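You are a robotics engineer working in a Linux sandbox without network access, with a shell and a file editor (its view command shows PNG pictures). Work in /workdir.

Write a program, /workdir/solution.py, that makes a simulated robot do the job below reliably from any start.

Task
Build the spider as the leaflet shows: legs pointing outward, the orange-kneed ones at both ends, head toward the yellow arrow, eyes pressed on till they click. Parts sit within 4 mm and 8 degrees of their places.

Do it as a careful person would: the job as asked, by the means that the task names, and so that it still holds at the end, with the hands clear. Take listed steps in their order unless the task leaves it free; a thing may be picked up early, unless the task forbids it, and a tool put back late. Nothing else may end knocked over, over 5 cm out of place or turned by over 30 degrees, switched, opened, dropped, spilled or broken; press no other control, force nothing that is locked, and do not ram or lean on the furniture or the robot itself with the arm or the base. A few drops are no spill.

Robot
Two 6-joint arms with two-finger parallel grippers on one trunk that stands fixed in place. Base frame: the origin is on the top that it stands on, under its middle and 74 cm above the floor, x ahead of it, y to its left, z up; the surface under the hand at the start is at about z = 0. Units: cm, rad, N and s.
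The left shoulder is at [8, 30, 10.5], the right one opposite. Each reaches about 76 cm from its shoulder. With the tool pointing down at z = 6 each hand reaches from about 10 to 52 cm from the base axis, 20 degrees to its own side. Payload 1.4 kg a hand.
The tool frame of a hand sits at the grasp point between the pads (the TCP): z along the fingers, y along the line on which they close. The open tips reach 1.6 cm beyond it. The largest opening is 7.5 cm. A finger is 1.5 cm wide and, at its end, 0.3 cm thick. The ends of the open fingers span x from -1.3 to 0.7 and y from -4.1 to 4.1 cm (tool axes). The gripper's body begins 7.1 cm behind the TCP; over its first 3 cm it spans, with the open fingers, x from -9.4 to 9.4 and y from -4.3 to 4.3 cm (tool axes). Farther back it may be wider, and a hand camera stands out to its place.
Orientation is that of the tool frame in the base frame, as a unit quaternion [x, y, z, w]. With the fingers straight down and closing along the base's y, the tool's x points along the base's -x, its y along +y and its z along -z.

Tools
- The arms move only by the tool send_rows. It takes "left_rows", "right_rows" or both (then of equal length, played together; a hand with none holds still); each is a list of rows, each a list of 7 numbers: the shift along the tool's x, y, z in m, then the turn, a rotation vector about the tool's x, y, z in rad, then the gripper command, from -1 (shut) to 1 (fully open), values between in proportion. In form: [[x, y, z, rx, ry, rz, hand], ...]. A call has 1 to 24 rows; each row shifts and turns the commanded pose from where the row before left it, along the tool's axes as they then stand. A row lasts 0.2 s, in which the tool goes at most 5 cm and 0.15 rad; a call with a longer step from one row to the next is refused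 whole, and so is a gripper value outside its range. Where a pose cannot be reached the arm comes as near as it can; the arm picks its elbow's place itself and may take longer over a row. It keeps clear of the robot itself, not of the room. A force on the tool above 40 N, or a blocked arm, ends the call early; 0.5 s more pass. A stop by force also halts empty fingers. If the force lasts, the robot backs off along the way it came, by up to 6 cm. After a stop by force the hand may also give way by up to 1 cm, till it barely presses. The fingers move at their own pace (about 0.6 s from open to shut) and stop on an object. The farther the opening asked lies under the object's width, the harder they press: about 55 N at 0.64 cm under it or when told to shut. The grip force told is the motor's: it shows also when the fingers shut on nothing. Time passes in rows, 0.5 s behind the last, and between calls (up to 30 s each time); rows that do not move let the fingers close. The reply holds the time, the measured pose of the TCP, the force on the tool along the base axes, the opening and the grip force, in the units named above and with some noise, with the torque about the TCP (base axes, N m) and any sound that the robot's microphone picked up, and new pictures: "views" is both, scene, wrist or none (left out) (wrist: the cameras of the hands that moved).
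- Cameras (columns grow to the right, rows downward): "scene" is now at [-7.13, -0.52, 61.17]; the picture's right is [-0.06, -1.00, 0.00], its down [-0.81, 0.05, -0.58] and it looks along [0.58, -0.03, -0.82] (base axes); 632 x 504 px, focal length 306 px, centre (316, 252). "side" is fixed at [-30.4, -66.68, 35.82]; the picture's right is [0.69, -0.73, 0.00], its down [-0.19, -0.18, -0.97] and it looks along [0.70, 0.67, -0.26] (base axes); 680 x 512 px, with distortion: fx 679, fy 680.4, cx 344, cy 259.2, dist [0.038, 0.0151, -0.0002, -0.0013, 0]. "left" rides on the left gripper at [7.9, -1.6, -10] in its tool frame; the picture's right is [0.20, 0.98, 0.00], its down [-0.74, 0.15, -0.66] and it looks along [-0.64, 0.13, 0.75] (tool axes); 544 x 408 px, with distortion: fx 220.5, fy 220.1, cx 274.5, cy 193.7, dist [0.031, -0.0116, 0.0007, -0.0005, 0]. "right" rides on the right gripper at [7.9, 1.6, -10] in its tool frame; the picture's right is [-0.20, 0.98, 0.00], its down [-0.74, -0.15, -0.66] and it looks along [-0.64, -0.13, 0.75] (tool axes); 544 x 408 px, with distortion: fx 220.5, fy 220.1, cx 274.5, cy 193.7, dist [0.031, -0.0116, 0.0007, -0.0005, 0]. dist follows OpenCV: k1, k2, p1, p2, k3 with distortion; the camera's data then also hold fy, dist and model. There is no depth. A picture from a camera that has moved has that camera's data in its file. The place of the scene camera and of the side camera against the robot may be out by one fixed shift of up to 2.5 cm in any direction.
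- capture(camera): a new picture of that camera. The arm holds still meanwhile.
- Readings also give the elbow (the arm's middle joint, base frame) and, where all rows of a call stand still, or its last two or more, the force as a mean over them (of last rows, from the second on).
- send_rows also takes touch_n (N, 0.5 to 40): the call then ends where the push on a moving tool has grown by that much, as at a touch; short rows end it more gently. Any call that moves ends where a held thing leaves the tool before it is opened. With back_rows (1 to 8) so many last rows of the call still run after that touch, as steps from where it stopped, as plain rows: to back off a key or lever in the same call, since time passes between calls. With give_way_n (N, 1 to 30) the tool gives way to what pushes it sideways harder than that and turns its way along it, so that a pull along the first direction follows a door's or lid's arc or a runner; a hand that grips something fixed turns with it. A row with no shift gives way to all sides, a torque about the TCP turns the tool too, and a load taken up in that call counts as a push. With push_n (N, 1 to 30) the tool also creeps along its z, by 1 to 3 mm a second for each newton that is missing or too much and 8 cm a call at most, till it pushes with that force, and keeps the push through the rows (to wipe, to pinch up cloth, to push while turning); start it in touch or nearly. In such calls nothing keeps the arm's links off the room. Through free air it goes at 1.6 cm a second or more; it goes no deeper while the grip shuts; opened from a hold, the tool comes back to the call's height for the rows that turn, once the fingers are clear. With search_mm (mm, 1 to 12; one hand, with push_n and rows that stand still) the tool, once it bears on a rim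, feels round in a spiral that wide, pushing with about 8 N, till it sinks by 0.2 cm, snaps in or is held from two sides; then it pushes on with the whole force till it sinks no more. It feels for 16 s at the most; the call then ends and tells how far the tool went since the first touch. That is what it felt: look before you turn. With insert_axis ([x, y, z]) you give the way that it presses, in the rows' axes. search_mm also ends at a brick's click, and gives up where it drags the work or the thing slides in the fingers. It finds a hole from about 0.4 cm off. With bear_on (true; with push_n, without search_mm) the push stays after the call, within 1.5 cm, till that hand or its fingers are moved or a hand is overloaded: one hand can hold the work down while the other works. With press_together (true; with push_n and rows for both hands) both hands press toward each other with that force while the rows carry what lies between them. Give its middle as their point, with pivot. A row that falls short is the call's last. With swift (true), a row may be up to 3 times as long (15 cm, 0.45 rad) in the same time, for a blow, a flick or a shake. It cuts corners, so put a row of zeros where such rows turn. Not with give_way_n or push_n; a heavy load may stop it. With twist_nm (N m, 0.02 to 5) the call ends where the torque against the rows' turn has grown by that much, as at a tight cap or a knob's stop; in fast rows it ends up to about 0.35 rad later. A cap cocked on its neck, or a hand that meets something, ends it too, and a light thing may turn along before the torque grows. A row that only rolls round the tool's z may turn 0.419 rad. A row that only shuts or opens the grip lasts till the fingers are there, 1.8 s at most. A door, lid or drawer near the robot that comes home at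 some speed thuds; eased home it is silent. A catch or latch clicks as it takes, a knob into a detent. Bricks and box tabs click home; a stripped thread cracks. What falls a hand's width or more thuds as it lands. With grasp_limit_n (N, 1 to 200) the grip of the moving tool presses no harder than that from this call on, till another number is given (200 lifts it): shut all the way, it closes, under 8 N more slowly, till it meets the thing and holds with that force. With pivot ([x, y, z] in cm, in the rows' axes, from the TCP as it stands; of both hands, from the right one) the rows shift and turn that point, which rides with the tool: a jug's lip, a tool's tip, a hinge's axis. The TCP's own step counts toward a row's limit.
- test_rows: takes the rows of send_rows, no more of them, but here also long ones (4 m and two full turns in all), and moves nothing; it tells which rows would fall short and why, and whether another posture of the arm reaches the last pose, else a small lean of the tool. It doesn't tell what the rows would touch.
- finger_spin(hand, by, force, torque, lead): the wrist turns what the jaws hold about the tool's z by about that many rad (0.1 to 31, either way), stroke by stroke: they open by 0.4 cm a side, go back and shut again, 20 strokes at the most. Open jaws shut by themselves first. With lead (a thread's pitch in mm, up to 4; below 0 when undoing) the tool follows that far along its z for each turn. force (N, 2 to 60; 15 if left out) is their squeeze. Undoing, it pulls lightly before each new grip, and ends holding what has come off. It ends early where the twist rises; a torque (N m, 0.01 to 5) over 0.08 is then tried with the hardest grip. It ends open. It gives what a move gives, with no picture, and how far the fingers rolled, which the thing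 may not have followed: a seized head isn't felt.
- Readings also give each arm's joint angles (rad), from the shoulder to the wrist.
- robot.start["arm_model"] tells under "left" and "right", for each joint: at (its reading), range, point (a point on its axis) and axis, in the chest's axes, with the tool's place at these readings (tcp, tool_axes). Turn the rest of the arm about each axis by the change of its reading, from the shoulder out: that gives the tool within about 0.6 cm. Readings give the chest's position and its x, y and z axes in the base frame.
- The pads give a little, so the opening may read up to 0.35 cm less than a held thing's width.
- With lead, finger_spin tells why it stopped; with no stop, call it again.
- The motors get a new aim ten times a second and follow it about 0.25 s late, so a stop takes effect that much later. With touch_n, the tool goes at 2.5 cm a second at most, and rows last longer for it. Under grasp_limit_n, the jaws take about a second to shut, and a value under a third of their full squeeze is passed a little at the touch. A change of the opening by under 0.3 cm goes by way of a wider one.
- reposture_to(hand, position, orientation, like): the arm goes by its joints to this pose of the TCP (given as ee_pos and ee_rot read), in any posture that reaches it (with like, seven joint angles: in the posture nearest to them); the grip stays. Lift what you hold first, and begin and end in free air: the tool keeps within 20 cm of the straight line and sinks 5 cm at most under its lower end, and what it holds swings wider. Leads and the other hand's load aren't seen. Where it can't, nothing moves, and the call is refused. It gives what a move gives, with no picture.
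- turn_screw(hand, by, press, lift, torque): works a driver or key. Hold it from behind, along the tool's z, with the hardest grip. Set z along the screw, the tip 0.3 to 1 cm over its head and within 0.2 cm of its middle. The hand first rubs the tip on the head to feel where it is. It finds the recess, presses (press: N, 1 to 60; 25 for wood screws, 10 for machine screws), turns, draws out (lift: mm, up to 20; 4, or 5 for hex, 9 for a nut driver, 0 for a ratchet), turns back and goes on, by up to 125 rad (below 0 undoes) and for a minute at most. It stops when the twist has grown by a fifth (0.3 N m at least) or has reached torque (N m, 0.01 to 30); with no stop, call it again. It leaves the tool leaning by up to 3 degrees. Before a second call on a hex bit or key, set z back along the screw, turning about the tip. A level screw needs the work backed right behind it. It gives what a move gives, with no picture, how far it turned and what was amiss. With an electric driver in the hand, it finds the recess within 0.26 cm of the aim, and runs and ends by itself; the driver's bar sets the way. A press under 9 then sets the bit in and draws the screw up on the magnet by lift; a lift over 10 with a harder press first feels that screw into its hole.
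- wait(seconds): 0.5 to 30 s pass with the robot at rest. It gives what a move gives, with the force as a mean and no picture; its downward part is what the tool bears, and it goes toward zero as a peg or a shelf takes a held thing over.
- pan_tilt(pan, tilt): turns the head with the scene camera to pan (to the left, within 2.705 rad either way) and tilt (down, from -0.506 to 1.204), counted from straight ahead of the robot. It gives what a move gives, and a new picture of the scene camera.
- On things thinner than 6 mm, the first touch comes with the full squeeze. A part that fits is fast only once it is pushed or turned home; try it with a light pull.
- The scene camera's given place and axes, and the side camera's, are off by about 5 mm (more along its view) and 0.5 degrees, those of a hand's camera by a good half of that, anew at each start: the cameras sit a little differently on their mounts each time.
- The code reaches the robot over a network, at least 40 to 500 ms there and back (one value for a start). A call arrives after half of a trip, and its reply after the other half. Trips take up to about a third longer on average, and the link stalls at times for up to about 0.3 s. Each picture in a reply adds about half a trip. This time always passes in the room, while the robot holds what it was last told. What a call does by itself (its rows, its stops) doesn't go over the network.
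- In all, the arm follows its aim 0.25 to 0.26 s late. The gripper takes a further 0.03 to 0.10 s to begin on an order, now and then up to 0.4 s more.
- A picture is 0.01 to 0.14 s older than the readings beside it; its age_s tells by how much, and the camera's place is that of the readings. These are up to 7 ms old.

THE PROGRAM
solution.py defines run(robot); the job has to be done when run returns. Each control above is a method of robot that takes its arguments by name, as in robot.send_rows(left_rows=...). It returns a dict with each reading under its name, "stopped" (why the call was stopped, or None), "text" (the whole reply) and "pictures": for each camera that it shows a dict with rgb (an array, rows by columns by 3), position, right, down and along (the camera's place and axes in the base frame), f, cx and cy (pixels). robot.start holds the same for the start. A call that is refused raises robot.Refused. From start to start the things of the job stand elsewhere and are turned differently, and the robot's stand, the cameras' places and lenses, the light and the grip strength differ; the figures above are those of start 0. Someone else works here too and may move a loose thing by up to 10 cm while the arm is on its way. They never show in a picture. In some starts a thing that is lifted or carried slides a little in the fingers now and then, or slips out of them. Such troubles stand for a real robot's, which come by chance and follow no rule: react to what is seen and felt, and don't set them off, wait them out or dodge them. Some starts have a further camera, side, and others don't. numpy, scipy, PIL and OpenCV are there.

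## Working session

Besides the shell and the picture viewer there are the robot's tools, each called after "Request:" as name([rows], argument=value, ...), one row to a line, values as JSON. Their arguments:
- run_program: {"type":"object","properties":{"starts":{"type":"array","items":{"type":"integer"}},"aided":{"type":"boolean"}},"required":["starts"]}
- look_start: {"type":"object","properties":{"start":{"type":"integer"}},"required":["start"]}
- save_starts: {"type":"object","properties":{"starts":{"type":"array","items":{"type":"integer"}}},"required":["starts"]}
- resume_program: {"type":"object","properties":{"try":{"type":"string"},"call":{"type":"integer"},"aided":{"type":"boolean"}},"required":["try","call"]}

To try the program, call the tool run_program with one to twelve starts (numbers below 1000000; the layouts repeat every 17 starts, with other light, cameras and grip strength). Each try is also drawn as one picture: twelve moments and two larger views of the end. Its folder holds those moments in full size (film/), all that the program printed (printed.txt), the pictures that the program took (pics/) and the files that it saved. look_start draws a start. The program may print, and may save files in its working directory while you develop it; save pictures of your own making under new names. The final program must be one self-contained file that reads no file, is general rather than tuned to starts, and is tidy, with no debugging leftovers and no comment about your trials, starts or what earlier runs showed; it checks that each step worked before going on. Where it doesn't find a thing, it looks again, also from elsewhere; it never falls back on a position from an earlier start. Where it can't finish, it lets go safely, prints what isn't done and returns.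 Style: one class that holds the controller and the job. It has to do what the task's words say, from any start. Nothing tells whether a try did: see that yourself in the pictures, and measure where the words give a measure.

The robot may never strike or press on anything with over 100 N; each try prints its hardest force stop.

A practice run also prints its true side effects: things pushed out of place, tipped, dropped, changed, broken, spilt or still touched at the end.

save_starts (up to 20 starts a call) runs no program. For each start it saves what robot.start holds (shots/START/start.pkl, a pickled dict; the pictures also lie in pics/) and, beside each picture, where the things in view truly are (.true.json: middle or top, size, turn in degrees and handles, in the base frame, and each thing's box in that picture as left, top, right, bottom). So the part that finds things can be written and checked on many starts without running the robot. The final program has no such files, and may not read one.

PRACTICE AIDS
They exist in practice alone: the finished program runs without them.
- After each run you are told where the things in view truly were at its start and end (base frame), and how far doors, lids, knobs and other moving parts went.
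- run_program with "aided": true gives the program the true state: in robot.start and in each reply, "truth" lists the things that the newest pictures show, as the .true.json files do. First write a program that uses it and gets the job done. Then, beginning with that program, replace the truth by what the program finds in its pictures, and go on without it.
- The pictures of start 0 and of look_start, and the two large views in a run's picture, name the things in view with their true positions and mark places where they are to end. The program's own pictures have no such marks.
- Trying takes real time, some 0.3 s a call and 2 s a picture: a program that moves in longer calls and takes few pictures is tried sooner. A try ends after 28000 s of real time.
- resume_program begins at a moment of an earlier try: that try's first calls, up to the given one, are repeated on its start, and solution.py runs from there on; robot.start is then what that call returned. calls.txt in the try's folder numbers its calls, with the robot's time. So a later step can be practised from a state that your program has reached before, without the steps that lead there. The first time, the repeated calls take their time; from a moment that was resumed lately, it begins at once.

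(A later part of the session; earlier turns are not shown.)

View /workdir/tmp/a.png

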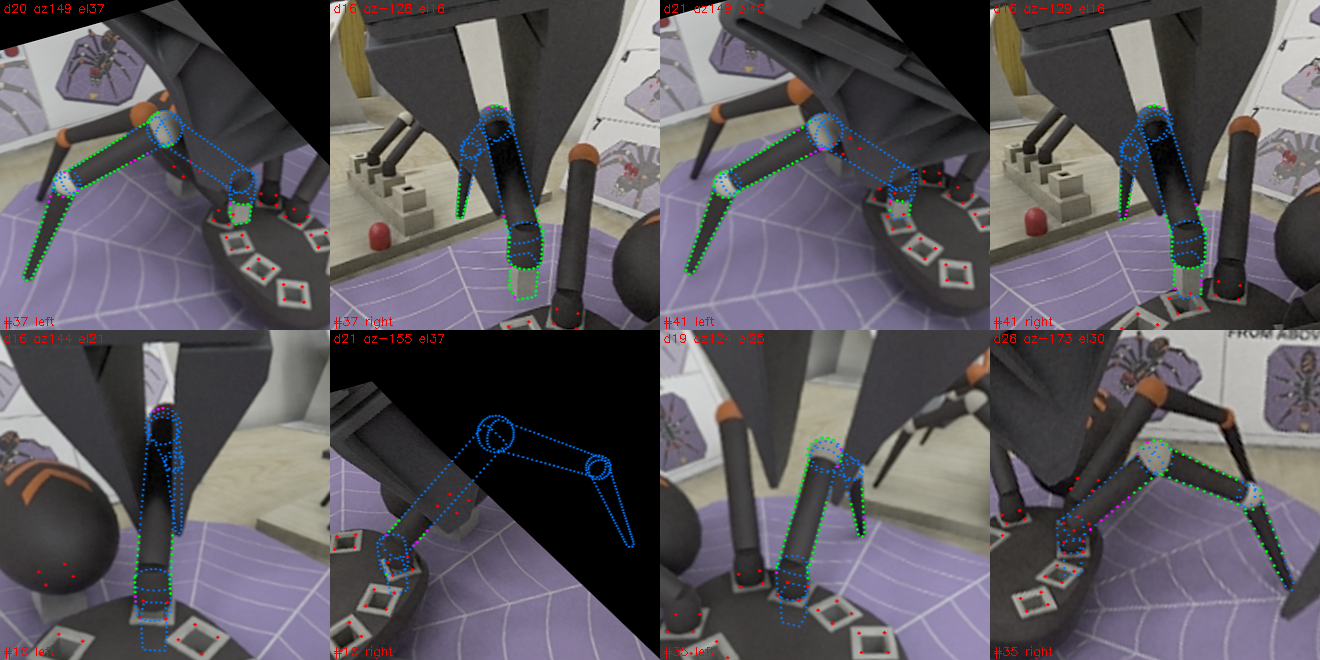

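```bash
cd /workdir; ls; ls src dev; wc -l src/*
```

```text
__pycache__
crop.py
dev
mont.py
pics
runs
shots
solution.py
src
start0
tmp
dev:
C0.pkl
C1.pkl
C2.pkl
C3.pkl
C4.pkl
C5.pkl
M.npy
b1.py
b2.py
b3.py
b4.py
b5.py
b6.py
b7.py
base.py
c1.py
c2.py
cal0.py
dv.py
e1.py
e2.py
e3.py
e4.py
e5.py
e6.py
ed.py
f1.py
fake.py
j1.py
k1.py
k2.py
k3.py
kin.py
lib0.py
m1.py
m2.py
m3.py
m4.py
m5.py
p1.py
p2.py
p3.py
p4.py
p5.py
s1.py
s2.py
s3.py
smoke.py
v1.py
v2.py
v3.py
v4.py
vis0.py
w1.py
w2.py
x2.py
x3.py
x4.py

src:
a_head.py
b2_models.py
b_shapes.py
build.sh
c_class.py
d_vision.py
e_motion.py
f_parts.py
g_plan.py
h_job.py
x_collect.py
x_dev.py
x_map.py
x_res0.py
x_survey.py
x_t.py
  109 src/a_head.py
  113 src/b2_models.py
  106 src/b_shapes.py
    6 src/build.sh
   34 src/c_class.py
  274 src/d_vision.py
  357 src/e_motion.py
  231 src/f_parts.py
   67 src/g_plan.py
  166 src/h_job.py
   56 src/x_collect.py
   40 src/x_dev.py
   29 src/x_map.py
    4 src/x_res0.py
   14 src/x_survey.py
   64 src/x_t.py
 1670 total
```

```bash
cd /workdir/src; cat build.sh; cat a_head.py b_shapes.py b2_models.py c_class.py
```

```text
#!/bin/bash
# build.sh tail.py : dev build; build.sh : final build
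cd /workdir/src
if [ -n "$1" ]; then cat a_head.py b_shapes.py b2_models.py [c-h]_*.py $1 > ../solution.py
else cat a_head.py b_shapes.py b2_models.py [c-h]_*.py z_run.py | grep -v '#DEV' > ../solution.py; fi
python -m py_compile ../solution.py
"""Builds the spider prop: abdomen, eight legs, head and two eyes, in the leaflet's order.

The web printed on the board is the yardstick by which both arms and their cameras are
calibrated. Parts are found by fitting their shapes to pictures from several sides: where they lie,
in the fingers above their socket, and once they are let go. Poses are 4x4 matrices in the base
frame and lengths are in cm.
"""
from itertools import islice
from types import SimpleNamespace as Record

import cv2
import numpy as np
from scipy import ndimage
from scipy.optimize import least_squares
from scipy.spatial import ConvexHull
from scipy.spatial.distance import cdist
from scipy.spatial.transform import Rotation

PALE, DARK, RED, ORANGE, YELLOW, PURPLE, WOOD, UNSEEN = range(8)
UP = np.array([0, 0, 1.0])
norm = np.linalg.norm


# ---------------------------------------------------------------------------------- geometry

def frame(rot=np.eye(3), pos=(0, 0, 0)):
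    rot, pos = np.asarray(rot, float), np.asarray(pos, float)
    pose = np.zeros(np.broadcast_shapes(rot.shape[:-2], pos.shape[:-1]) + (4, 4))
    pose[..., :3, :3], pose[..., :3, 3], pose[..., 3, 3] = rot, pos, 1
    return pose


def shift(x=0, y=0, z=0):
    return frame(pos=np.stack(np.broadcast_arrays(x, y, z), -1))


def twist(vector):
    """The pose for a shift and a rotation vector, given as six numbers."""
    vector = np.asarray(vector, float)
    rot = Rotation.from_rotvec(vector[..., 3:].reshape(-1, 3)).as_matrix()
    return frame(rot.reshape(vector.shape[:-1] + (3, 3)), vector[..., :3])


def untwist(pose):
    return np.concatenate([pose[..., :3, 3], Rotation.from_matrix(pose[..., :3, :3]).as_rotvec()], -1)


def turn(axis, degrees):
    return twist(np.multiply.outer(np.radians(degrees), np.eye(6)[3 + "xyz".index(axis)]))


def inverse(pose):
    back = np.swapaxes(pose[..., :3, :3], -1, -2)
    return frame(back, -(back @ pose[..., :3, 3:])[..., 0])


def moved(pose, points):
    """Points, or spheres as x, y, z and radius, carried along by one pose or by many."""
    points = np.atleast_2d(points)
    out = np.empty(pose.shape[:-2] + points.shape)
    out[..., :3] = points[:, :3] @ np.swapaxes(pose[..., :3, :3], -1, -2) + pose[..., None, :3, 3]
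    out[..., 3:] = points[:, 3:]
    return out


def unit(vectors):
    return vectors / np.maximum(norm(vectors, axis=-1, keepdims=True), 1e-9)


def pointing(z, y=(0.001, 1, 0.002)):
    """The orientation with the given z axis whose y axis is nearest to the given one."""
    z = unit(np.asarray(z, float))
    x = unit(np.cross(y, z))
    return np.stack([x, np.cross(z, x), z], -1)


def angle(a, b):
    return np.degrees(np.arccos(np.clip((unit(a) * unit(b)).sum(-1), -1, 1)))


def lattice(*axes):
    return np.stack(np.meshgrid(*axes, indexing="ij"), -1).reshape(-1, len(axes)).astype(float)


def directions(count):
    """Unit vectors spread evenly over the sphere."""
    z, around = 1 - (2 * np.arange(count) + 1) / count, np.arange(count) * np.pi * (3 - 5 ** 0.5)
    return np.c_[np.sqrt(1 - z * z) * np.cos(around), np.sqrt(1 - z * z) * np.sin(around), z]


def trace(origin, rays, things):
    """What each unit ray meets first: the numbers of the thing and of its solid, and its colour."""
    depth = np.full(len(rays), np.inf)
    found = np.tile([-1, -1, WOOD], (len(rays), 1))
    for i, (pose, solids) in enumerate(things):
        start, ways = (origin - pose[:3, 3]) @ pose[:3, :3], rays @ pose[:3, :3]
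        offsets = np.array([s.centre for s in solids]) - start
        reach = (offsets ** 2).sum(1) - np.array([s.radius for s in solids]) ** 2
        near = np.maximum(ways @ offsets.T, 0) ** 2 > reach
        for j in np.flatnonzero(near.any(0)):
            rows, planes = np.flatnonzero(near[:, j]), solids[j].planes
            slope = ways[rows] @ planes[:, :3].T + 1e-12
            cross = -(planes[:, :3] @ start + planes[:, 3]) / slope
            enter = np.where(slope < 0, cross, 0).max(1)
            hit = (enter < np.where(slope > 0, cross, np.inf).min(1)) & (enter < depth[rows])
            depth[rows[hit]], found[rows[hit]] = enter[hit], (i, j, solids[j].colour)
    return found.T


# ------------------------------------------------------------------------------------ shapes

def solid(colour, *points):
    """The convex hull of some points."""
    hull = ConvexHull(np.vstack(points))
    corners = hull.points[hull.vertices]
    centre = (corners.min(0) + corners.max(0)) / 2
    return Record(colour=colour, corners=corners, centre=centre, radius=norm(corners - centre, axis=1).max(),
                  planes=np.unique(hull.equations.round(5), axis=0), faces=hull.points[hull.simplices],
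                  normals=hull.equations[:, :3])


def block(colour, pose, half):
    return solid(colour, moved(pose, lattice(*[(-size, size) for size in half])))


def ball(centre, radii, count=70):
    return centre + directions(count) * radii


def oval(a, b, z, y=0, power=2, count=24):
    around = np.arange(count) * 2 * np.pi / count
    rim = np.c_[np.cos(around), np.sin(around)]
    return np.c_[rim / norm(rim, power, axis=1, keepdims=True) * (a, b) + (0, y), np.full(count, z)]


def square(half, z):
    return lattice([-half, half], [-half, half], [z])


def rod(a, b, radius_a, radius_b):
    way = np.subtract(b, a)
    ends = np.r_[oval(radius_a, radius_a, 0, count=16), oval(radius_b, radius_b, norm(way), count=16)]
    return moved(frame(pointing(way), a), ends)


def beads(a, b, radius_a, radius_b, count):
    return np.linspace([*a, radius_a], [*b, radius_b], count)


BOARD_TOP = 1.6
BOARD_RIM = np.vstack([lattice([-15, 15], [-11.5, 11.5]), lattice([-10.5, 10.5], [-16, 16])])
LEG_SOCKETS = [shift(side * x, y, 5.2) @ turn("z", 90 - side * (90 - heading))
               for x, y, heading in ((1.66, 3.01, 52.5), (2.12, 1.04, 17), (2.12, -1.04, -17), (1.66, -3.01, -52.5))
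               for side in (1, -1)]
ABDOMEN_SOCKET = shift(0, 9.9, 3.45)
HEAD_SOCKET = shift(0, -7, 3.65)
STUDS = [shift(1.18, 0, 2.62), shift(-1.18, 0, 2.62)]
BOARD_SOLIDS = [
    solid(PURPLE, *(np.c_[BOARD_RIM, np.full(8, z)] for z in (0, BOARD_TOP))),
    solid(DARK, oval(3.2, 4.5, BOARD_TOP, power=2.3), oval(3.3, 4.6, 4.2, power=2.3), oval(3, 4.3, 5.05, power=2.3)),
    *(solid(UNSEEN, moved(socket, np.r_[square(0.76, 0), square(0.76, -0.2)])) for socket in LEG_SOCKETS),
    solid(UNSEEN, moved(ABDOMEN_SOCKET, np.r_[square(1.08, 0), square(1.08, -2)])),
    solid(UNSEEN, moved(HEAD_SOCKET, np.r_[square(0.97, 0), square(0.97, -2)]))]
STAND_SOCKETS = shift(0, np.array([-6.3, -2.1, 2.1, 6.3]), 4.8)
STAND_BOXES = {side: [(np.eye(4), (16, 8.5, 1.2)), (np.eye(4), (1.7, 8.5, 3)), (np.eye(4), (1, 7.3, 4.8)),
                      (shift(-10, 3.9 * side), (1.5, 1.5, 3.2))] for side in (1, -1)}
STAND_SOLIDS = {side: [block(WOOD, *box) for box in boxes] for side, boxes in STAND_BOXES.items()}

# A finger in sections: z, least x, greatest x and thickness, in the tool's axes.
FINGER = np.array([[1.6, -0.4, 0.3, 0.2], [1.2, -0.9, 0.6, 0.3], [0.6, -1.6, 0.65, 0.45], [0, -2.1, 0.75, 0.55],
                   [-1, -3, 0.8, 0.9], [-2, -3.8, 0.8, 1.35], [-3, -5, 0.8, 1.75], [-4, -6.5, 0.8, 2.15],
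                   [-5, -8.8, 0.8, 2.45], [-6, -9.4, 0.8, 2.55], [-7.6, -9.4, 0.8, 2.55]])
HAND_SOLIDS = [solid(DARK, lattice([-9.6, 1], [-4.7, 4.7], [-10, -5.9])),
               solid(DARK, rod((-4.4, 0, -9), (-4.4, 0, -21), 3.2, 4.5))]
CAMERA_SOLIDS = [solid(DARK, rod((-2, 0, -12), (11, 0, -11), 1.5, 4))]
HAND_SPHERES = np.vstack([lattice([-8.2, -5.6, -3, -0.4], [-3.2, 0, 3.2], [-7.8], [2.3]),
                          lattice([-8.2], [-3, 0, 3], [-9.8], [2.1]),
                          beads((-4.4, 0, -11), (-4.4, 0, -14), 3.7, 3.9, 2)])


def finger_solids(side):
    corners = [lattice([low, high], [0, side * thick], [z]) for z, low, high, thick in FINGER]
    return [solid(DARK, *corners[:7]), solid(DARK, *corners[6:])]


def finger_spheres():
    """Spheres that fill the finger on the +y side when it is shut, with more to spare toward its root."""
    rows = []
    for z, low, high, thick in FINGER:
        half, spare = thick / 2, np.clip(-0.08 * z, 0, 0.4)
        rows.append(beads((low + half, half + spare, min(z, 1.5)), (high - half, half + spare, min(z, 1.5)),
                          half + spare, half + spare, 2 if z > 1.5 else 4))
    return np.vstack(rows)


def web_lines():
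    """Points on the printed web and the way in which its threads run there."""
    threads = []
    along = np.linspace(0.15, 0.85, 5)
    for spoke in np.radians(np.arange(15, 360, 30)):
        threads.append(np.outer(np.arange(4.7, 17, 0.75), [np.cos(spoke), np.sin(spoke)]))
        around = spoke + np.radians(30) * along
        sag = 1 - 0.019 * np.sin(np.pi * along) - 0.212 * along * (1 - along)
        threads += [(3.6 + 2.25 * ring) * np.c_[sag * np.cos(around), sag * np.sin(around)] for ring in range(1, 7)]
    threads = [np.c_[thread * (1, 32 / 30), np.full(len(thread), BOARD_TOP)] for thread in threads]
    points, ways = np.vstack(threads), np.vstack([np.gradient(thread, axis=0) for thread in threads])
    inside = beyond_board(points) < -0.4
    return points[inside], unit(ways[inside])


def beyond_board(points):
    x, y = np.abs(points[..., 0]), np.abs(points[..., 1])
    return np.max([x - 15, y - 16, (x + y - 26.5) / 2 ** 0.5], axis=0)


LEVEL_LINES = turn("z", np.arange(0, 180, 15))[:, :3, 0]


def pinches(centre, across, width, depths, cost=0.0, step=7.5):
    """Poses of the tool that pinch a point along a line, from all round; each with its width and its cost."""
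    around = frame(pointing(across, (0.001, 0, 1)), centre) @ turn("x", [90, -90])[:, None] @ turn("y", np.arange(0, 360, step))
    return [(pose @ shift(depth / 8, 0, depth - 1.6), width, cost + 1.5 * (depths[0] - depth))
            for pose in around.reshape(-1, 4, 4) for depth in depths]


def make_shape(name, solids, spheres, centre, peg, rests, grasps, spins=(0,)):
    """A kind of part, with its origin where it meets its seat. It can lie with any of its rests pointing down."""
    poses, widths, costs = map(np.array, zip(*grasps))
    hand = np.concatenate([moved(poses @ shift(0, side * (widths / 2 + spare), -back), FINGER_SPHERES * (1, side, 1, 1))
                           for side in (1, -1) for spare, back in ((0.15, 0), (0.5, 2))] + [moved(poses, HAND_SPHERES)], 1)
    clear = np.ones(len(poses), bool)
    for piece in solids:
        owners, inside = np.repeat(np.arange(len(poses)), hand.shape[1]), hand.reshape(-1, 4)
        for plane in np.random.default_rng(0).permutation(piece.planes):
            behind = inside[:, :3] @ plane[:3] + plane[3] < 0.9 * inside[:, 3]
            owners, inside = owners[behind], inside[behind]
        clear[owners] = False
    corners = np.vstack([s.corners for s in solids])
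    rests = inverse(frame(pointing(-np.array(rests, float), (0.002, 1, 0.0001))))
    bulk = lattice(*(np.arange(low - 1.2, high + 1.3, 0.33) for low, high in zip(corners.min(0), corners.max(0))))
    outside = (cdist(bulk, spheres[:, :3]) - spheres[:, 3]).min(1)
    bulk, outside = bulk[outside < 1.3], outside[outside < 1.3]
    picks = np.random.default_rng(0)
    core = picks.choice(bulk[outside < -0.15], 600)
    core = core[np.any([(core @ s.planes[:, :3].T + s.planes[:, 3]).max(1) < -0.2 for s in solids if s.colour != PALE], axis=0)]
    lies = rests if rests[:, 2, 2].max() > 0.9 else np.r_[rests, [shift(z=-corners[:, 2].min())] * 4]
    return Record(name=name, bulk=bulk, core=core[:50], halo=picks.choice(bulk[np.abs(outside - 0.7) < 0.1], 50), lies=lies,
                  solids=solids, spheres=spheres, centre=np.array(centre, float), peg=peg, corners=corners,
                  colour=solids[0].colour, radius=norm(corners - centre, axis=1).max(), spins=turn("z", spins),
                  rests=shift(z=-moved(rests, corners)[..., 2].min(1)) @ rests,
                  grasps=poses[clear], widths=widths[clear], costs=costs[clear])


def peg_solid(half, length=1.6):
    return solid(PALE, square(half, 0), square(half, -length))


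def leg_shape(name, colour, knee, ankle, foot):
    hip, knee, ankle, foot = (np.array([x, 0, z]) for x, z in ((0, 0.92), knee, ankle, (foot, -3.4)))
    solids = [solid(DARK, rod((0, 0, 0), (0, 0, 1.25), 0.62, 0.6)), solid(DARK, rod(hip, knee, 0.61, 0.61)),
              solid(colour, ball(knee, 0.77)), solid(DARK, rod(knee, ankle, 0.62, 0.5)), solid(colour, ball(ankle, 0.6)),
              solid(DARK, rod(ankle, foot, 0.5, 0.21), ball(foot, 0.21, 20)), peg_solid(0.39, 1.42)]
    spheres = np.r_[beads((0, 0, -1), (0, 0, 0.2), 0.5, 0.6, 3), beads(hip, knee, 0.65, 0.75, 9),
                    beads(knee, ankle, 0.7, 0.6, 8)[1:], beads(ankle, foot, 0.55, 0.25, 9)[1:]]
    grasps = []
    for a, b, share, cost in ((hip, knee, 0.45, 0), (hip, knee, 0.65, 0.6), (knee, ankle, 0.35, 3)):
        for roll in range(-75, 91, 15):
            across = Rotation.from_rotvec(np.radians(roll) * unit(b - a)).apply([0, 1, 0])
            grasps += pinches(a + share * (b - a), across, 1.2, (1.3, 0.45), cost + abs(roll) / 15, 15)
    return make_shape(name, solids, spheres, (knee[0], 0, 2.5), 1.42, [(0.03, 1, 0), (0.03, -1, 0)], grasps)


def abdomen_shape():
    centre, radii = np.array([0, 0, 2.94]), np.array([2.88, 4.81, 2.8])
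    solids = [solid(DARK, ball(centre, radii, 300)), solid(DARK, oval(1.13, 1.13, 0), oval(1.13, 1.13, 1.2)), peg_solid(0.63)]
    for mirror in np.array([[1, 1, 1], [-1, 1, 1]]):
        solids.append(solid(PALE, rod((0.5, 4.2, 2.77), (0.5, 5.6, 2.57), 0.42, 0.17) * mirror))
        for apex, half, slope in ((-0.8, 1.32, 0.91), (1.06, 1.63, 0.77), (2.83, 1.32, 0.86)):
            x, back = lattice(np.linspace(0, half, 5), [0, 0.63]).T
            flat = np.c_[x, apex - back - slope * x]
            chevron = np.c_[flat, radii[2] * np.sqrt(1 - ((flat / radii[:2]) ** 2).sum(1)) + 0.03] * mirror
            solids.append(solid(ORANGE, centre + chevron, centre + 0.97 * chevron))
    spheres = np.r_[[[0, y, 2.94, r] for y, r in ((0, 2.88), (1.6, 2.62), (-1.6, 2.62), (2.9, 1.93), (-2.9, 1.93), (5, 0.8))],
                    beads((0, 0, -1), (0, 0, 0.6), 0.75, 1.2, 3)]
    rolled = {roll: np.array([np.cos(np.radians(roll)), 0, np.sin(np.radians(roll))]) for roll in range(-90, 211, 15)}
    grasps = sum((pinches(centre, rolled[roll], 5.7, (2, 0.9), abs(roll) / 45) for roll in range(-75, 91, 15)), [])
    return make_shape("abdomen", solids, spheres, centre, 1.6, [rolled[roll] for roll in (-90, *range(-30, 211, 30))], grasps)


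def head_shape():
    rings = ((1.3, 0), (2.3, 0.83), (2.4, 2.14), (2.21, 2.62))
    solids = [solid(DARK, *(oval(a, 0.8 * a, z, power=2.6) for a, z in rings)), peg_solid(0.52)]
    spheres = [beads((0, 0, -1.1), (0, 0, -0.3), 0.62, 0.7, 2)]
    for mirror in np.array([[1, 1, 1], [-1, 1, 1]]):
        root, bend, tip, stud = mirror * np.array([(0.9, -1.4, 1.2), (1, -2.85, 0.85), (0.75, -3.3, -1.05), STUDS[0][:3, 3]])
        solids += [solid(PALE, rod(root, bend, 0.5, 0.47)), solid(PALE, rod(bend, tip, 0.47, 0.06)),
                   solid(PALE, stud + np.r_[oval(0.39, 0.39, -0.2), oval(0.39, 0.39, 0.81), oval(0.29, 0.29, 0.93)])]
        spheres += [lattice([1.15 * mirror[0]], [-0.62, 0.62], [1.38], [1.25]), [[*stud[:2], 3.1, 0.45]],
                    beads(root, bend, 0.5, 0.5, 3)[1:], beads(bend, tip, 0.5, 0.15, 4)[1:]]
    centre = (0, 0, 1.5)
    grasps = (pinches(centre, (1, 0, 0), 4.75, (1.2, 0.6)) + pinches((0, 0, 2), (0, 1, 0), 3.8, (0.8, 0.3), 2)
              + pinches(centre, (1, 0.5, 0), 4.65, (1.2, 0.6), 2) + pinches(centre, (1, -0.5, 0), 4.65, (1.2, 0.6), 2)
              + pinches((0, 0, -0.9), (1, 0, 0), 1.05, (0.6,), 4) + pinches((0, 0, -0.9), (0, 1, 0), 1.05, (0.6,), 4))
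    grasps += sum((pinches(stud[:3, 3] + 0.5 * UP, across, 0.78, (0.35,), 5) for stud in STUDS for across in LEVEL_LINES), [])
    rests = [(0, 0, -1), (0, -0.19, -0.98), (0, 0.87, -0.48), (0, 1, -0.05), (0, 0.5, 0.86), (0, -0.5, 0.86),
             (1, 0, -0.1), (-1, 0, -0.1), (0.8, 0, -0.6), (-0.8, 0, -0.6)]
    return make_shape("head", solids, np.vstack(spheres), centre, 1.6, rests, grasps)


def eye_shape():
    dome = [oval(0.83 * np.cos(a), 0.83 * np.cos(a), 1.16 + 0.78 * np.sin(a)) for a in np.radians([0, 20, 40, 60, 78])]
    spins = np.arange(0, 360, 30)
    grasps = sum((pinches((0, 0, 1), across, 1.62, (0.5,)) for across in LEVEL_LINES), [])
    grasps += pinches((0, 0, 0.95), (0, 0, 1), 1.9, (0.5,), 4)
    solids = [solid(RED, oval(0.83, 0.83, 0), *dome), solid(DARK, oval(0.42, 0.42, -0.01), oval(0.42, 0.42, 0.01))]
    return make_shape("eye", solids, beads((0, 0, 0.7), (0, 0, 1.1), 0.85, 0.85, 2),
                      (0, 0, 0.95), 0.93, [(0, 0, -1), (1, 0, 0.1), (0.2, 0, 1)], grasps, spins)


FINGER_SOLIDS = {side: finger_solids(side) for side in (1, -1)}
FINGER_SPHERES = finger_spheres()
WEB_POINTS, WEB_WAYS = web_lines()
LONG_LEG = leg_shape("long leg", ORANGE, (4.92, 5.6), (10.47, 2.68), 13.72)
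SHORT_LEG = leg_shape("short leg", PALE, (3.92, 4.42), (8.38, 2.1), 11.03)
LEGS = (LONG_LEG, SHORT_LEG)
ABDOMEN, HEAD, EYE = abdomen_shape(), head_shape(), eye_shape()


WIDE = 7.5
AJAR = 2.6
FAR = 3.0
LET_GO = 0.6
BACK = 5.0
LIFT = 1.6
REGRASP = 12
ROCKING = np.radians(0.7) * np.array([1, 1, -1, 1, 1, 1])
MAP_CORNER = np.array([-10, -100, 0.5])
MAP_SIZE = np.array([75, 200, 11])


class SpiderBuilder:
    """The controller of the two arms, and the job."""

    def __init__(self, robot):
        self.robot = robot
        self.readings = robot.start
        self.random = np.random.default_rng(0)
        self.arms = [self.make_arm("left"), self.make_arm("right")]
        self.wood = {}
        self.calibrated = False
        self.board = None
        self.fixtures = []
        self.stands = {}
        self.parts = []
        self.free = np.zeros(MAP_SIZE, bool)
        self.clutter = np.zeros(MAP_SIZE)
        self.clicks = 0
        self.last_seen = None
        legs = zip([LONG_LEG] * 2 + [SHORT_LEG] * 4 + [LONG_LEG] * 2, LEG_SOCKETS)
        self.steps = [Record(shape=shape, socket=socket, part=None) for shape, socket in
                      [(ABDOMEN, ABDOMEN_SOCKET), *legs, (HEAD, HEAD_SOCKET), *((EYE, stud) for stud in STUDS)]]
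```

```bash
cd /workdir/src; cat d_vision.py
```

```text
    # ---------------------------------------------------------------------------- pictures

    def colours(self, view):
        """Sorts the pixels by colour, judged against the table's wood as this camera has seen it so far."""
        image = cv2.GaussianBlur(view.rgb.astype(np.float32), (0, 0), 0.7) + 4
        image[[0, -1]] = image[:, [0, -1]] = 1
        table = self.at(image, self.project(view, lattice(np.arange(5, 55, 1.5), np.arange(-60, 61, 1.5), [0])))
        r, g, b = table.T
        table = table[(g > 1.1 * b) & (g < 1.6 * b) & (np.abs(r / g - 1.05) < 0.14) & (g > 70)]
        seen = self.wood.setdefault(view.camera, [])
        if len(table) > 150:
            seen.append(np.percentile(table, 60, axis=0))
        wood = np.median(seen[-9:], axis=0) if seen else np.array([135, 128, 104])
        r, g, b = (image / wood * (1.06, 1, 0.81)).transpose(2, 0, 1)
        hue = (g - b) / np.maximum(r - b, 1e-3)
        hollow = r < 0.62 * cv2.morphologyEx(r, cv2.MORPH_CLOSE, np.ones((17, 17)))
        vivid = (np.minimum(g, b) < 0.55 * r) & (r > np.where(hue < 0.17, 0.28, 0.36)) & ~hollow
        woody = (g > 1.11 * b) & (np.abs(r / g - 1.06) < 0.13)
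        purple = (b > 1.1 * g) & (b > 0.97 * r) & (b > 0.48)
        lit = 1.0 * (woody & (g > 0.27))
        light = (cv2.blur(g * lit, (25, 25)) + 0.02) / (cv2.blur(lit, (25, 25)) + 0.02)
        dark = g < np.where(woody, np.clip(0.6 * light, 0.29, 0.4), 0.57)
        tests = [vivid & (hue < 0.17), vivid & (hue < 0.55), vivid, purple, dark, woody]
        labels = np.select(tests, [RED, ORANGE, YELLOW, PURPLE, DARK, WOOD], PALE).astype(np.uint8)
        labels[[0, -1]] = labels[:, [0, -1]] = UNSEEN
        return labels

    @staticmethod
    def distort(view, a, b):
        k1, k2, p1, p2, k3 = view.dist
        r2 = np.minimum(a * a + b * b, 3.5)
        gain = 1 + r2 * (k1 + r2 * (k2 + r2 * k3))
        return a * gain + 2 * p1 * a * b + p2 * (r2 + 2 * a * a), b * gain + p1 * (r2 + 2 * b * b) + 2 * p2 * a * b

    def project(self, view, points):
        local = (points - view.pose[:3, 3]) @ view.pose[:3, :3]
        slope = np.clip(local[..., :2] / np.maximum(local[..., 2:], 1e-3), -5, 5)
        return np.stack(self.distort(view, slope[..., 0], slope[..., 1]), -1) * view.focal + view.centre

    def rays(self, view, pixels):
        slope = wanted = (pixels - view.centre) / view.focal
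        for _ in range(3):
            slope = slope + wanted - np.stack(self.distort(view, *slope.T), -1)
        return unit(np.c_[slope, np.ones(len(slope))]) @ view.pose[:3, :3].T

    @staticmethod
    def at(image, pixels):
        """The nearest pixels' values; beyond the picture, those of its rim."""
        index = np.rint(pixels).astype(int)
        return image[np.clip(index[..., 1], 0, image.shape[0] - 1), np.clip(index[..., 0], 0, image.shape[1] - 1)]

    @staticmethod
    def between(image, pixels):
        return ndimage.map_coordinates(image, [pixels[..., 1], pixels[..., 0]], np.float32, order=1, mode="nearest")

    def covered(self, view, things, step=4):
        """The mask of the pixels in which some things show, a little widened."""
        height, width = view.labels.shape
        columns, rows = np.arange(step / 2, width, step), np.arange(step / 2, height, step)
        hit = trace(view.pose[:3, 3], self.rays(view, lattice(columns, rows)), things)[0] >= 0
        mask = cv2.dilate(hit.reshape(len(columns), -1).T.astype(np.uint8), np.ones((3, 3)))
        return cv2.resize(mask, (width, height), interpolation=cv2.INTER_NEAREST) > 0

    def arm_things(self, arm, camera):
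        """An arm as it now stands in a camera's way."""
        tool, spine = self.tool(arm), self.spine(arm, self.posture(arm))
        links = list(zip(spine, spine[1:], (4.8, 5.5, 5.5, 5.5)))[:2 if arm.name == camera else 4]
        return [(tool, HAND_SOLIDS + (CAMERA_SOLIDS if arm.name != camera else [])),
                *((tool @ shift(y=side * self.opening(arm) / 2), FINGER_SOLIDS[side]) for side in (1, -1)),
                (np.eye(4), [solid(UNSEEN, ball(a, radius, 24), ball(b, radius, 24)) for a, b, radius in links])]

    def robot_things(self, camera):
        return [thing for arm in self.arms for thing in self.arm_things(arm, camera)]

    def make_view(self, camera, picture, pose):
        view = Record(camera=camera, pose=pose, play=0.1, rgb=np.asarray(picture["rgb"]), robot=self.robot_things(camera),
                      focal=np.array([picture["f"], picture.get("fy", picture["f"])]),
                      centre=np.array([picture["cx"], picture["cy"]]), dist=picture.get("dist", np.zeros(5)))
        view.labels = self.colours(view)
        grey = cv2.GaussianBlur(view.rgb[..., 1].astype(np.float32), (0, 0), 0.7)
        view.grain = 0.8 + 3 * np.median(np.abs(np.diff(grey))[view.labels[:, 1:] != DARK])
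        view.clear = np.where(self.covered(view, view.robot), np.uint8(UNSEEN), view.labels)
        return view

    @staticmethod
    def camera_pose(picture):
        axes = np.array([picture["right"], picture["down"], picture["along"]]).T
        return frame(Rotation.from_matrix(axes).as_matrix(), picture["position"])

    def look(self, arm):
        """A picture from a hand's camera. Where it shows the web, that tells where the hand truly is."""
        picture = self.robot.capture(camera=arm.name)["pictures"][arm.name]
        read = self.joints(arm, arm.seat @ self.camera_pose(picture) @ inverse(arm.given_mount))
        arm.slack = np.zeros(6)
        view = self.make_view(arm.name, picture, self.forward(arm, read + arm.bias) @ arm.mount)
        board, threads = self.sight_web(view, rough=not self.calibrated and len(arm.sightings) < 6)
        if board is not None:
            from_board = inverse(board) @ view.pose
            if threads > 120 and not self.calibrated:
                arm.sightings.append((read, from_board))
                self.calibrate()
            view.pose, view.play = self.board @ from_board, 0.03
            arm.slack = np.nan_to_num(self.joints(arm, view.pose @ inverse(arm.mount)) - read - arm.bias)
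            view.robot = self.robot_things(arm.name)
        view.read = read  #DEV
        return view

    # ----------------------------------------------------------------------------- fitting

    def climb(self, score, poses, spread, centre=(0, 0, 0), rounds=14, keep=1, trials=400):
        """Improves poses by random steps about a point of theirs, dropping the worse ones on the way."""
        values, pivot = score(poses), frame(pos=centre)
        for size, count in zip(np.geomspace(1, 0.12, rounds), np.geomspace(len(poses), min(keep, len(poses)), rounds)):
            steps = self.random.normal(size=(len(poses), max(trials // len(poses), 6), 6)) * spread * size
            steps *= self.random.random(steps.shape) < 0.6
            tried = (poses @ pivot)[:, None] @ twist(steps) @ inverse(pivot)
            got = score(tried.reshape(-1, 4, 4)).reshape(len(poses), -1)
            better = got.max(1) > values
            poses = np.where(better[:, None, None], tried[np.arange(len(poses)), got.argmax(1)], poses)
            values = np.maximum(values, got.max(1))
            order = np.argsort(-values)[:round(count)]
            poses, values = poses[order], values[order]
        return poses, values

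    @staticmethod
    def peak(strength, guide, offsets):
        """Along each row: where the strength peaks next to the guide's greatest value, and that value."""
        rows, last = np.arange(len(guide)), len(offsets) - 2
        index = np.clip((guide * np.exp(-0.7 * (offsets / offsets[-1]) ** 2)).argmax(1), 1, last)
        value = guide[rows, index]
        for _ in range(2):
            near = strength[rows[:, None], index[:, None] + [-1, 0, 1]]
            index = np.clip(index + near.argmax(1) - 1, 1, last)
        before, top, after = (strength[rows, index + k] for k in (-1, 0, 1))
        fine = np.clip(0.5 * (before - after) / np.minimum(before - 2 * top + after, -1e-6), -1, 1)
        return offsets[index] + fine * (offsets[1] - offsets[0]), value

    def adjust(self, pose, matches, expected, doubt, scale, centre=(0, 0, 0)):
        """The pose that lays points on the lines in which they were seen, held to an expected pose by its doubt;
        and by how many pixels each picture has to slide for that, within its play."""
        pivot = frame(pos=centre)
        slopes, gaps, doubt = [], [], list(doubt)
        for own, (view, points, normals, offsets, play) in zip(np.eye(len(matches)), matches):
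            pixels = self.project(view, moved(pose, points))
            nudged = self.project(view, moved(pose @ frame(pos=np.eye(3) * 1e-3), points))
            slope = ((nudged - pixels) * normals).sum(-1).T / 1e-3
            slopes.append(np.c_[slope, np.cross(points - centre, slope), np.kron(own, normals)])
            gaps.append(offsets)
            doubt += [play, play]
        slopes, gaps, hold = np.vstack(slopes), np.concatenate(gaps), np.diag(1 / np.square(doubt))
        back = np.r_[untwist(inverse(pose @ pivot) @ expected @ pivot), np.zeros(2 * len(matches))]
        step = np.zeros(len(back))
        for width in (8 * scale, 4 * scale, 2 * scale, scale, scale):
            weighted = slopes.T / (1 + ((gaps - slopes @ step) / width) ** 2)
            step = np.linalg.solve(weighted @ slopes + hold, weighted @ gaps + hold @ back)
        return pose @ pivot @ twist(step[:6]) @ inverse(pivot), step[6:].reshape(-1, 2)

    # --------------------------------------------------------------- board and calibration

    def board_score(self, view):
        """A function that tells how well poses of the board explain a picture's colours."""
        points = lattice(np.arange(-21, 22, 1.5), np.arange(-21, 22, 1.5), [BOARD_TOP])
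        points += self.random.uniform(-0.7, 0.7, points.shape) * (1, 1, 0)
        points = points[norm(points[:, :2], axis=1) > 7]
        worth = np.zeros((len(points), 8))
        worth[:, PURPLE] = np.where(beyond_board(points) < 0, 1, -1)
        worth[:, WOOD] = np.where(beyond_board(points) < 0, -1, 0)
        body = np.r_[oval(2.9, 4.2, 4, count=16), oval(0.5, 2, 5, count=8)]
        arrow = lattice([-0.5, 0, 0.5], [-13.2, -13.7, -14.2], [BOARD_TOP])
        marks = np.zeros((len(body) + len(arrow), 8))
        marks[:, PURPLE], marks[:len(body), DARK], marks[len(body):, YELLOW] = -1, 1, 4
        points, worth = np.r_[points, body, arrow], np.r_[worth, marks]
        return lambda poses: worth[np.arange(len(points)), self.at(view.clear, self.project(view, moved(poses, points)))].sum(-1)

    def sight_web(self, view, rough):
        """The board's pose as this picture shows it, or None, and on how many points of the web that rests."""
        purple = cv2.blur((view.clear == PURPLE).astype(np.float32), (7, 7)) > 0.5
        purple &= cv2.dilate(np.isin(view.clear, (DARK, UNSEEN, YELLOW)).astype(np.uint8), np.ones((7, 7))) == 0
        if purple.sum() < 3000:
            return None, 0
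        green = np.log(view.rgb[..., 1].astype(np.float32) + 10)
        ridges = cv2.GaussianBlur(green, (0, 0), 0.8) - cv2.GaussianBlur(green, (0, 0), 2.5)
        starts, doubt = [self.board], np.repeat([0.2, 0.007], 3)
        if rough:
            outline = self.board_score(view)
            soft = cv2.GaussianBlur(np.clip(ridges, -0.02, 0.04) * purple, (0, 0), 1.3)
            poses, _ = self.climb(outline, np.tile(self.board, (12, 1, 1)), [3, 3, 1, 0.04, 0.04, 0.08], keep=6)
            starts, _ = self.climb(
                lambda tried: outline(tried) + 40 * self.at(soft, self.project(view, moved(tried, WEB_POINTS))).sum(-1),
                np.repeat(poses, 4, axis=0), [0.5, 0.5, 0.6, 0.025, 0.025, 0.025], rounds=20, keep=3)
            doubt = np.repeat([2, 0.1], 3)
        for start in starts:
            board = start
            for reach in (5, 4, 3, 2, 2):
                pixels = self.project(view, moved(board, WEB_POINTS))
                shown = self.at(purple, pixels)
                if shown.sum() < 50:
                    break
                pixels, points = pixels[shown], WEB_POINTS[shown]
                ways = unit(self.project(view, moved(board, points + 0.05 * WEB_WAYS[shown])) - pixels)
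                normals, offsets = ways[:, ::-1] * (-1, 1), np.arange(-reach, reach + 0.1, 0.5)
                across = pixels[:, None] + offsets[:, None] * normals[:, None]
                profile = np.mean([self.between(ridges, across + k * ways[:, None]) for k in range(-2, 3)], axis=0)
                gaps, height = self.peak(profile, profile, offsets)
                good = height > 0.012
                match = view, points[good], normals[good], gaps[good], 1e-3
                board, _ = self.adjust(board, [match], start, doubt, reach / 8)
            else:
                exact = good & (np.abs(gaps) < 0.7)
                if exact.mean() > 0.72:
                    return board, exact.sum()
        return None, 0

    def calibrate(self):
        """Finds the board's place and each arm's joint offsets, seat and camera mount from all sightings of the web."""
        sighted = [(arm, *map(np.array, zip(*arm.sightings))) for arm in self.arms if arm.sightings]
        usual = np.r_[np.radians([1, 1, 1, 3, 3, 3]), np.repeat([0.3, 0.006, 0.6], 3), 0.012, 0.012]

        def misfit(values, tolerance):
            self.board, errors = shift(*values[:2]) @ turn("z", values[2]), []
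            for (arm, read, from_board), own in zip(sighted, values[3:].reshape(len(sighted), -1)):
                arm.bias, arm.mount = own[:6].copy(), arm.given_mount @ twist(own[6:12])
                arm.seat = frame(pos=arm.base) @ twist([*own[12:], 0]) @ frame(pos=-arm.base)
                camera = self.forward(arm, read + arm.bias) @ arm.mount
                error = (untwist(inverse(camera) @ self.board @ from_board) / np.repeat([0.06, 0.002], 3)).ravel()
                errors += [np.sign(error) * tolerance * np.sqrt(np.log1p((error / tolerance) ** 2)), own / usual]
            return np.concatenate(errors)

        values = np.r_[self.board[:2, 3], np.degrees(untwist(self.board)[5]), np.zeros(len(usual) * len(sighted))]
        for tolerance in (100, 3):
            values = least_squares(misfit, values, max_nfev=4, x_scale="jac", args=(tolerance,)).x
        misfit(values, 3)

    def find_board(self):
        """Where the scene camera shows the board and its arrow, or None."""
        picture = self.robot.capture(camera="scene")["pictures"]["scene"]
        view = self.make_view("scene", picture, self.camera_pose(picture))
        xs, ys = np.arange(5, 65), np.arange(-75, 76)
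        purple = self.at(view.clear, self.project(view, lattice(xs, ys, [BOARD_TOP]))) == PURPLE
        share = ndimage.uniform_filter(purple.reshape(len(xs), -1).astype(float), 29, mode="constant")
        i, j = np.unravel_index(share.argmax(), share.shape)
        poses = shift(xs[i], ys[j]) @ turn("z", np.arange(0, 360, 7.5))
        score = self.board_score(view)
        board = self.climb(score, poses, [2, 2, 0.5, 0, 0, 0.08])[0][0]
        board = self.climb(score, board @ turn("z", [0, 90, 180, 270] * 3), [1, 1, 1, 0, 0, 0.04])[0][0]
        arrow = moved(board, lattice(np.arange(-2, 2.1, 0.4), np.arange(-16, -12, 0.4), [BOARD_TOP]))
        if share.max() > 0.3 and (self.at(view.labels, self.project(view, arrow)) == YELLOW).sum() > 5:
            return shift(z=-board[2, 3]) @ board
        return None

    def get_bearings(self):
        """Finds the board, turning the head and swinging the arms aside if need be, and calibrates both arms on it."""
        for pan, swing in ((0, 0), (0, 0.7), (0.6, 0.9), (-0.6, 0.9), (0.6, -0.5), (-0.6, -0.5)):
            self.readings = self.robot.pan_tilt(pan=pan, tilt=0.95)
            for arm in self.arms:
                arm.sightings = []
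                self.follow(arm, [self.rest(arm) + np.eye(6)[0] * swing * arm.side])
            self.board = self.find_board()
            if self.board is None:
                continue
            for arm in sorted(self.arms, key=lambda arm: norm(arm.base - self.board[:3, 3])):
                postures = [self.rest(arm)]
                while len(arm.sightings) < 10 and len(postures) < len(arm.sightings) + 7:
                    self.face(arm, self.board[:3, 3], 24, steep=(48, 90),
                              merit=lambda q: 2 * np.minimum(cdist(q, postures).min(1), 1.1))
                    self.look(arm)
                    postures.append(self.posture(arm))
                self.park(arm)
            self.calibrated = min(len(arm.sightings) for arm in self.arms) > 4
            if self.calibrated:
                self.fixtures = [block(UNSEEN, *box) for box in self.robot_boxes(plate=0.4)]
                return
        raise RuntimeError("the board with its yellow arrow is not to be seen")
```

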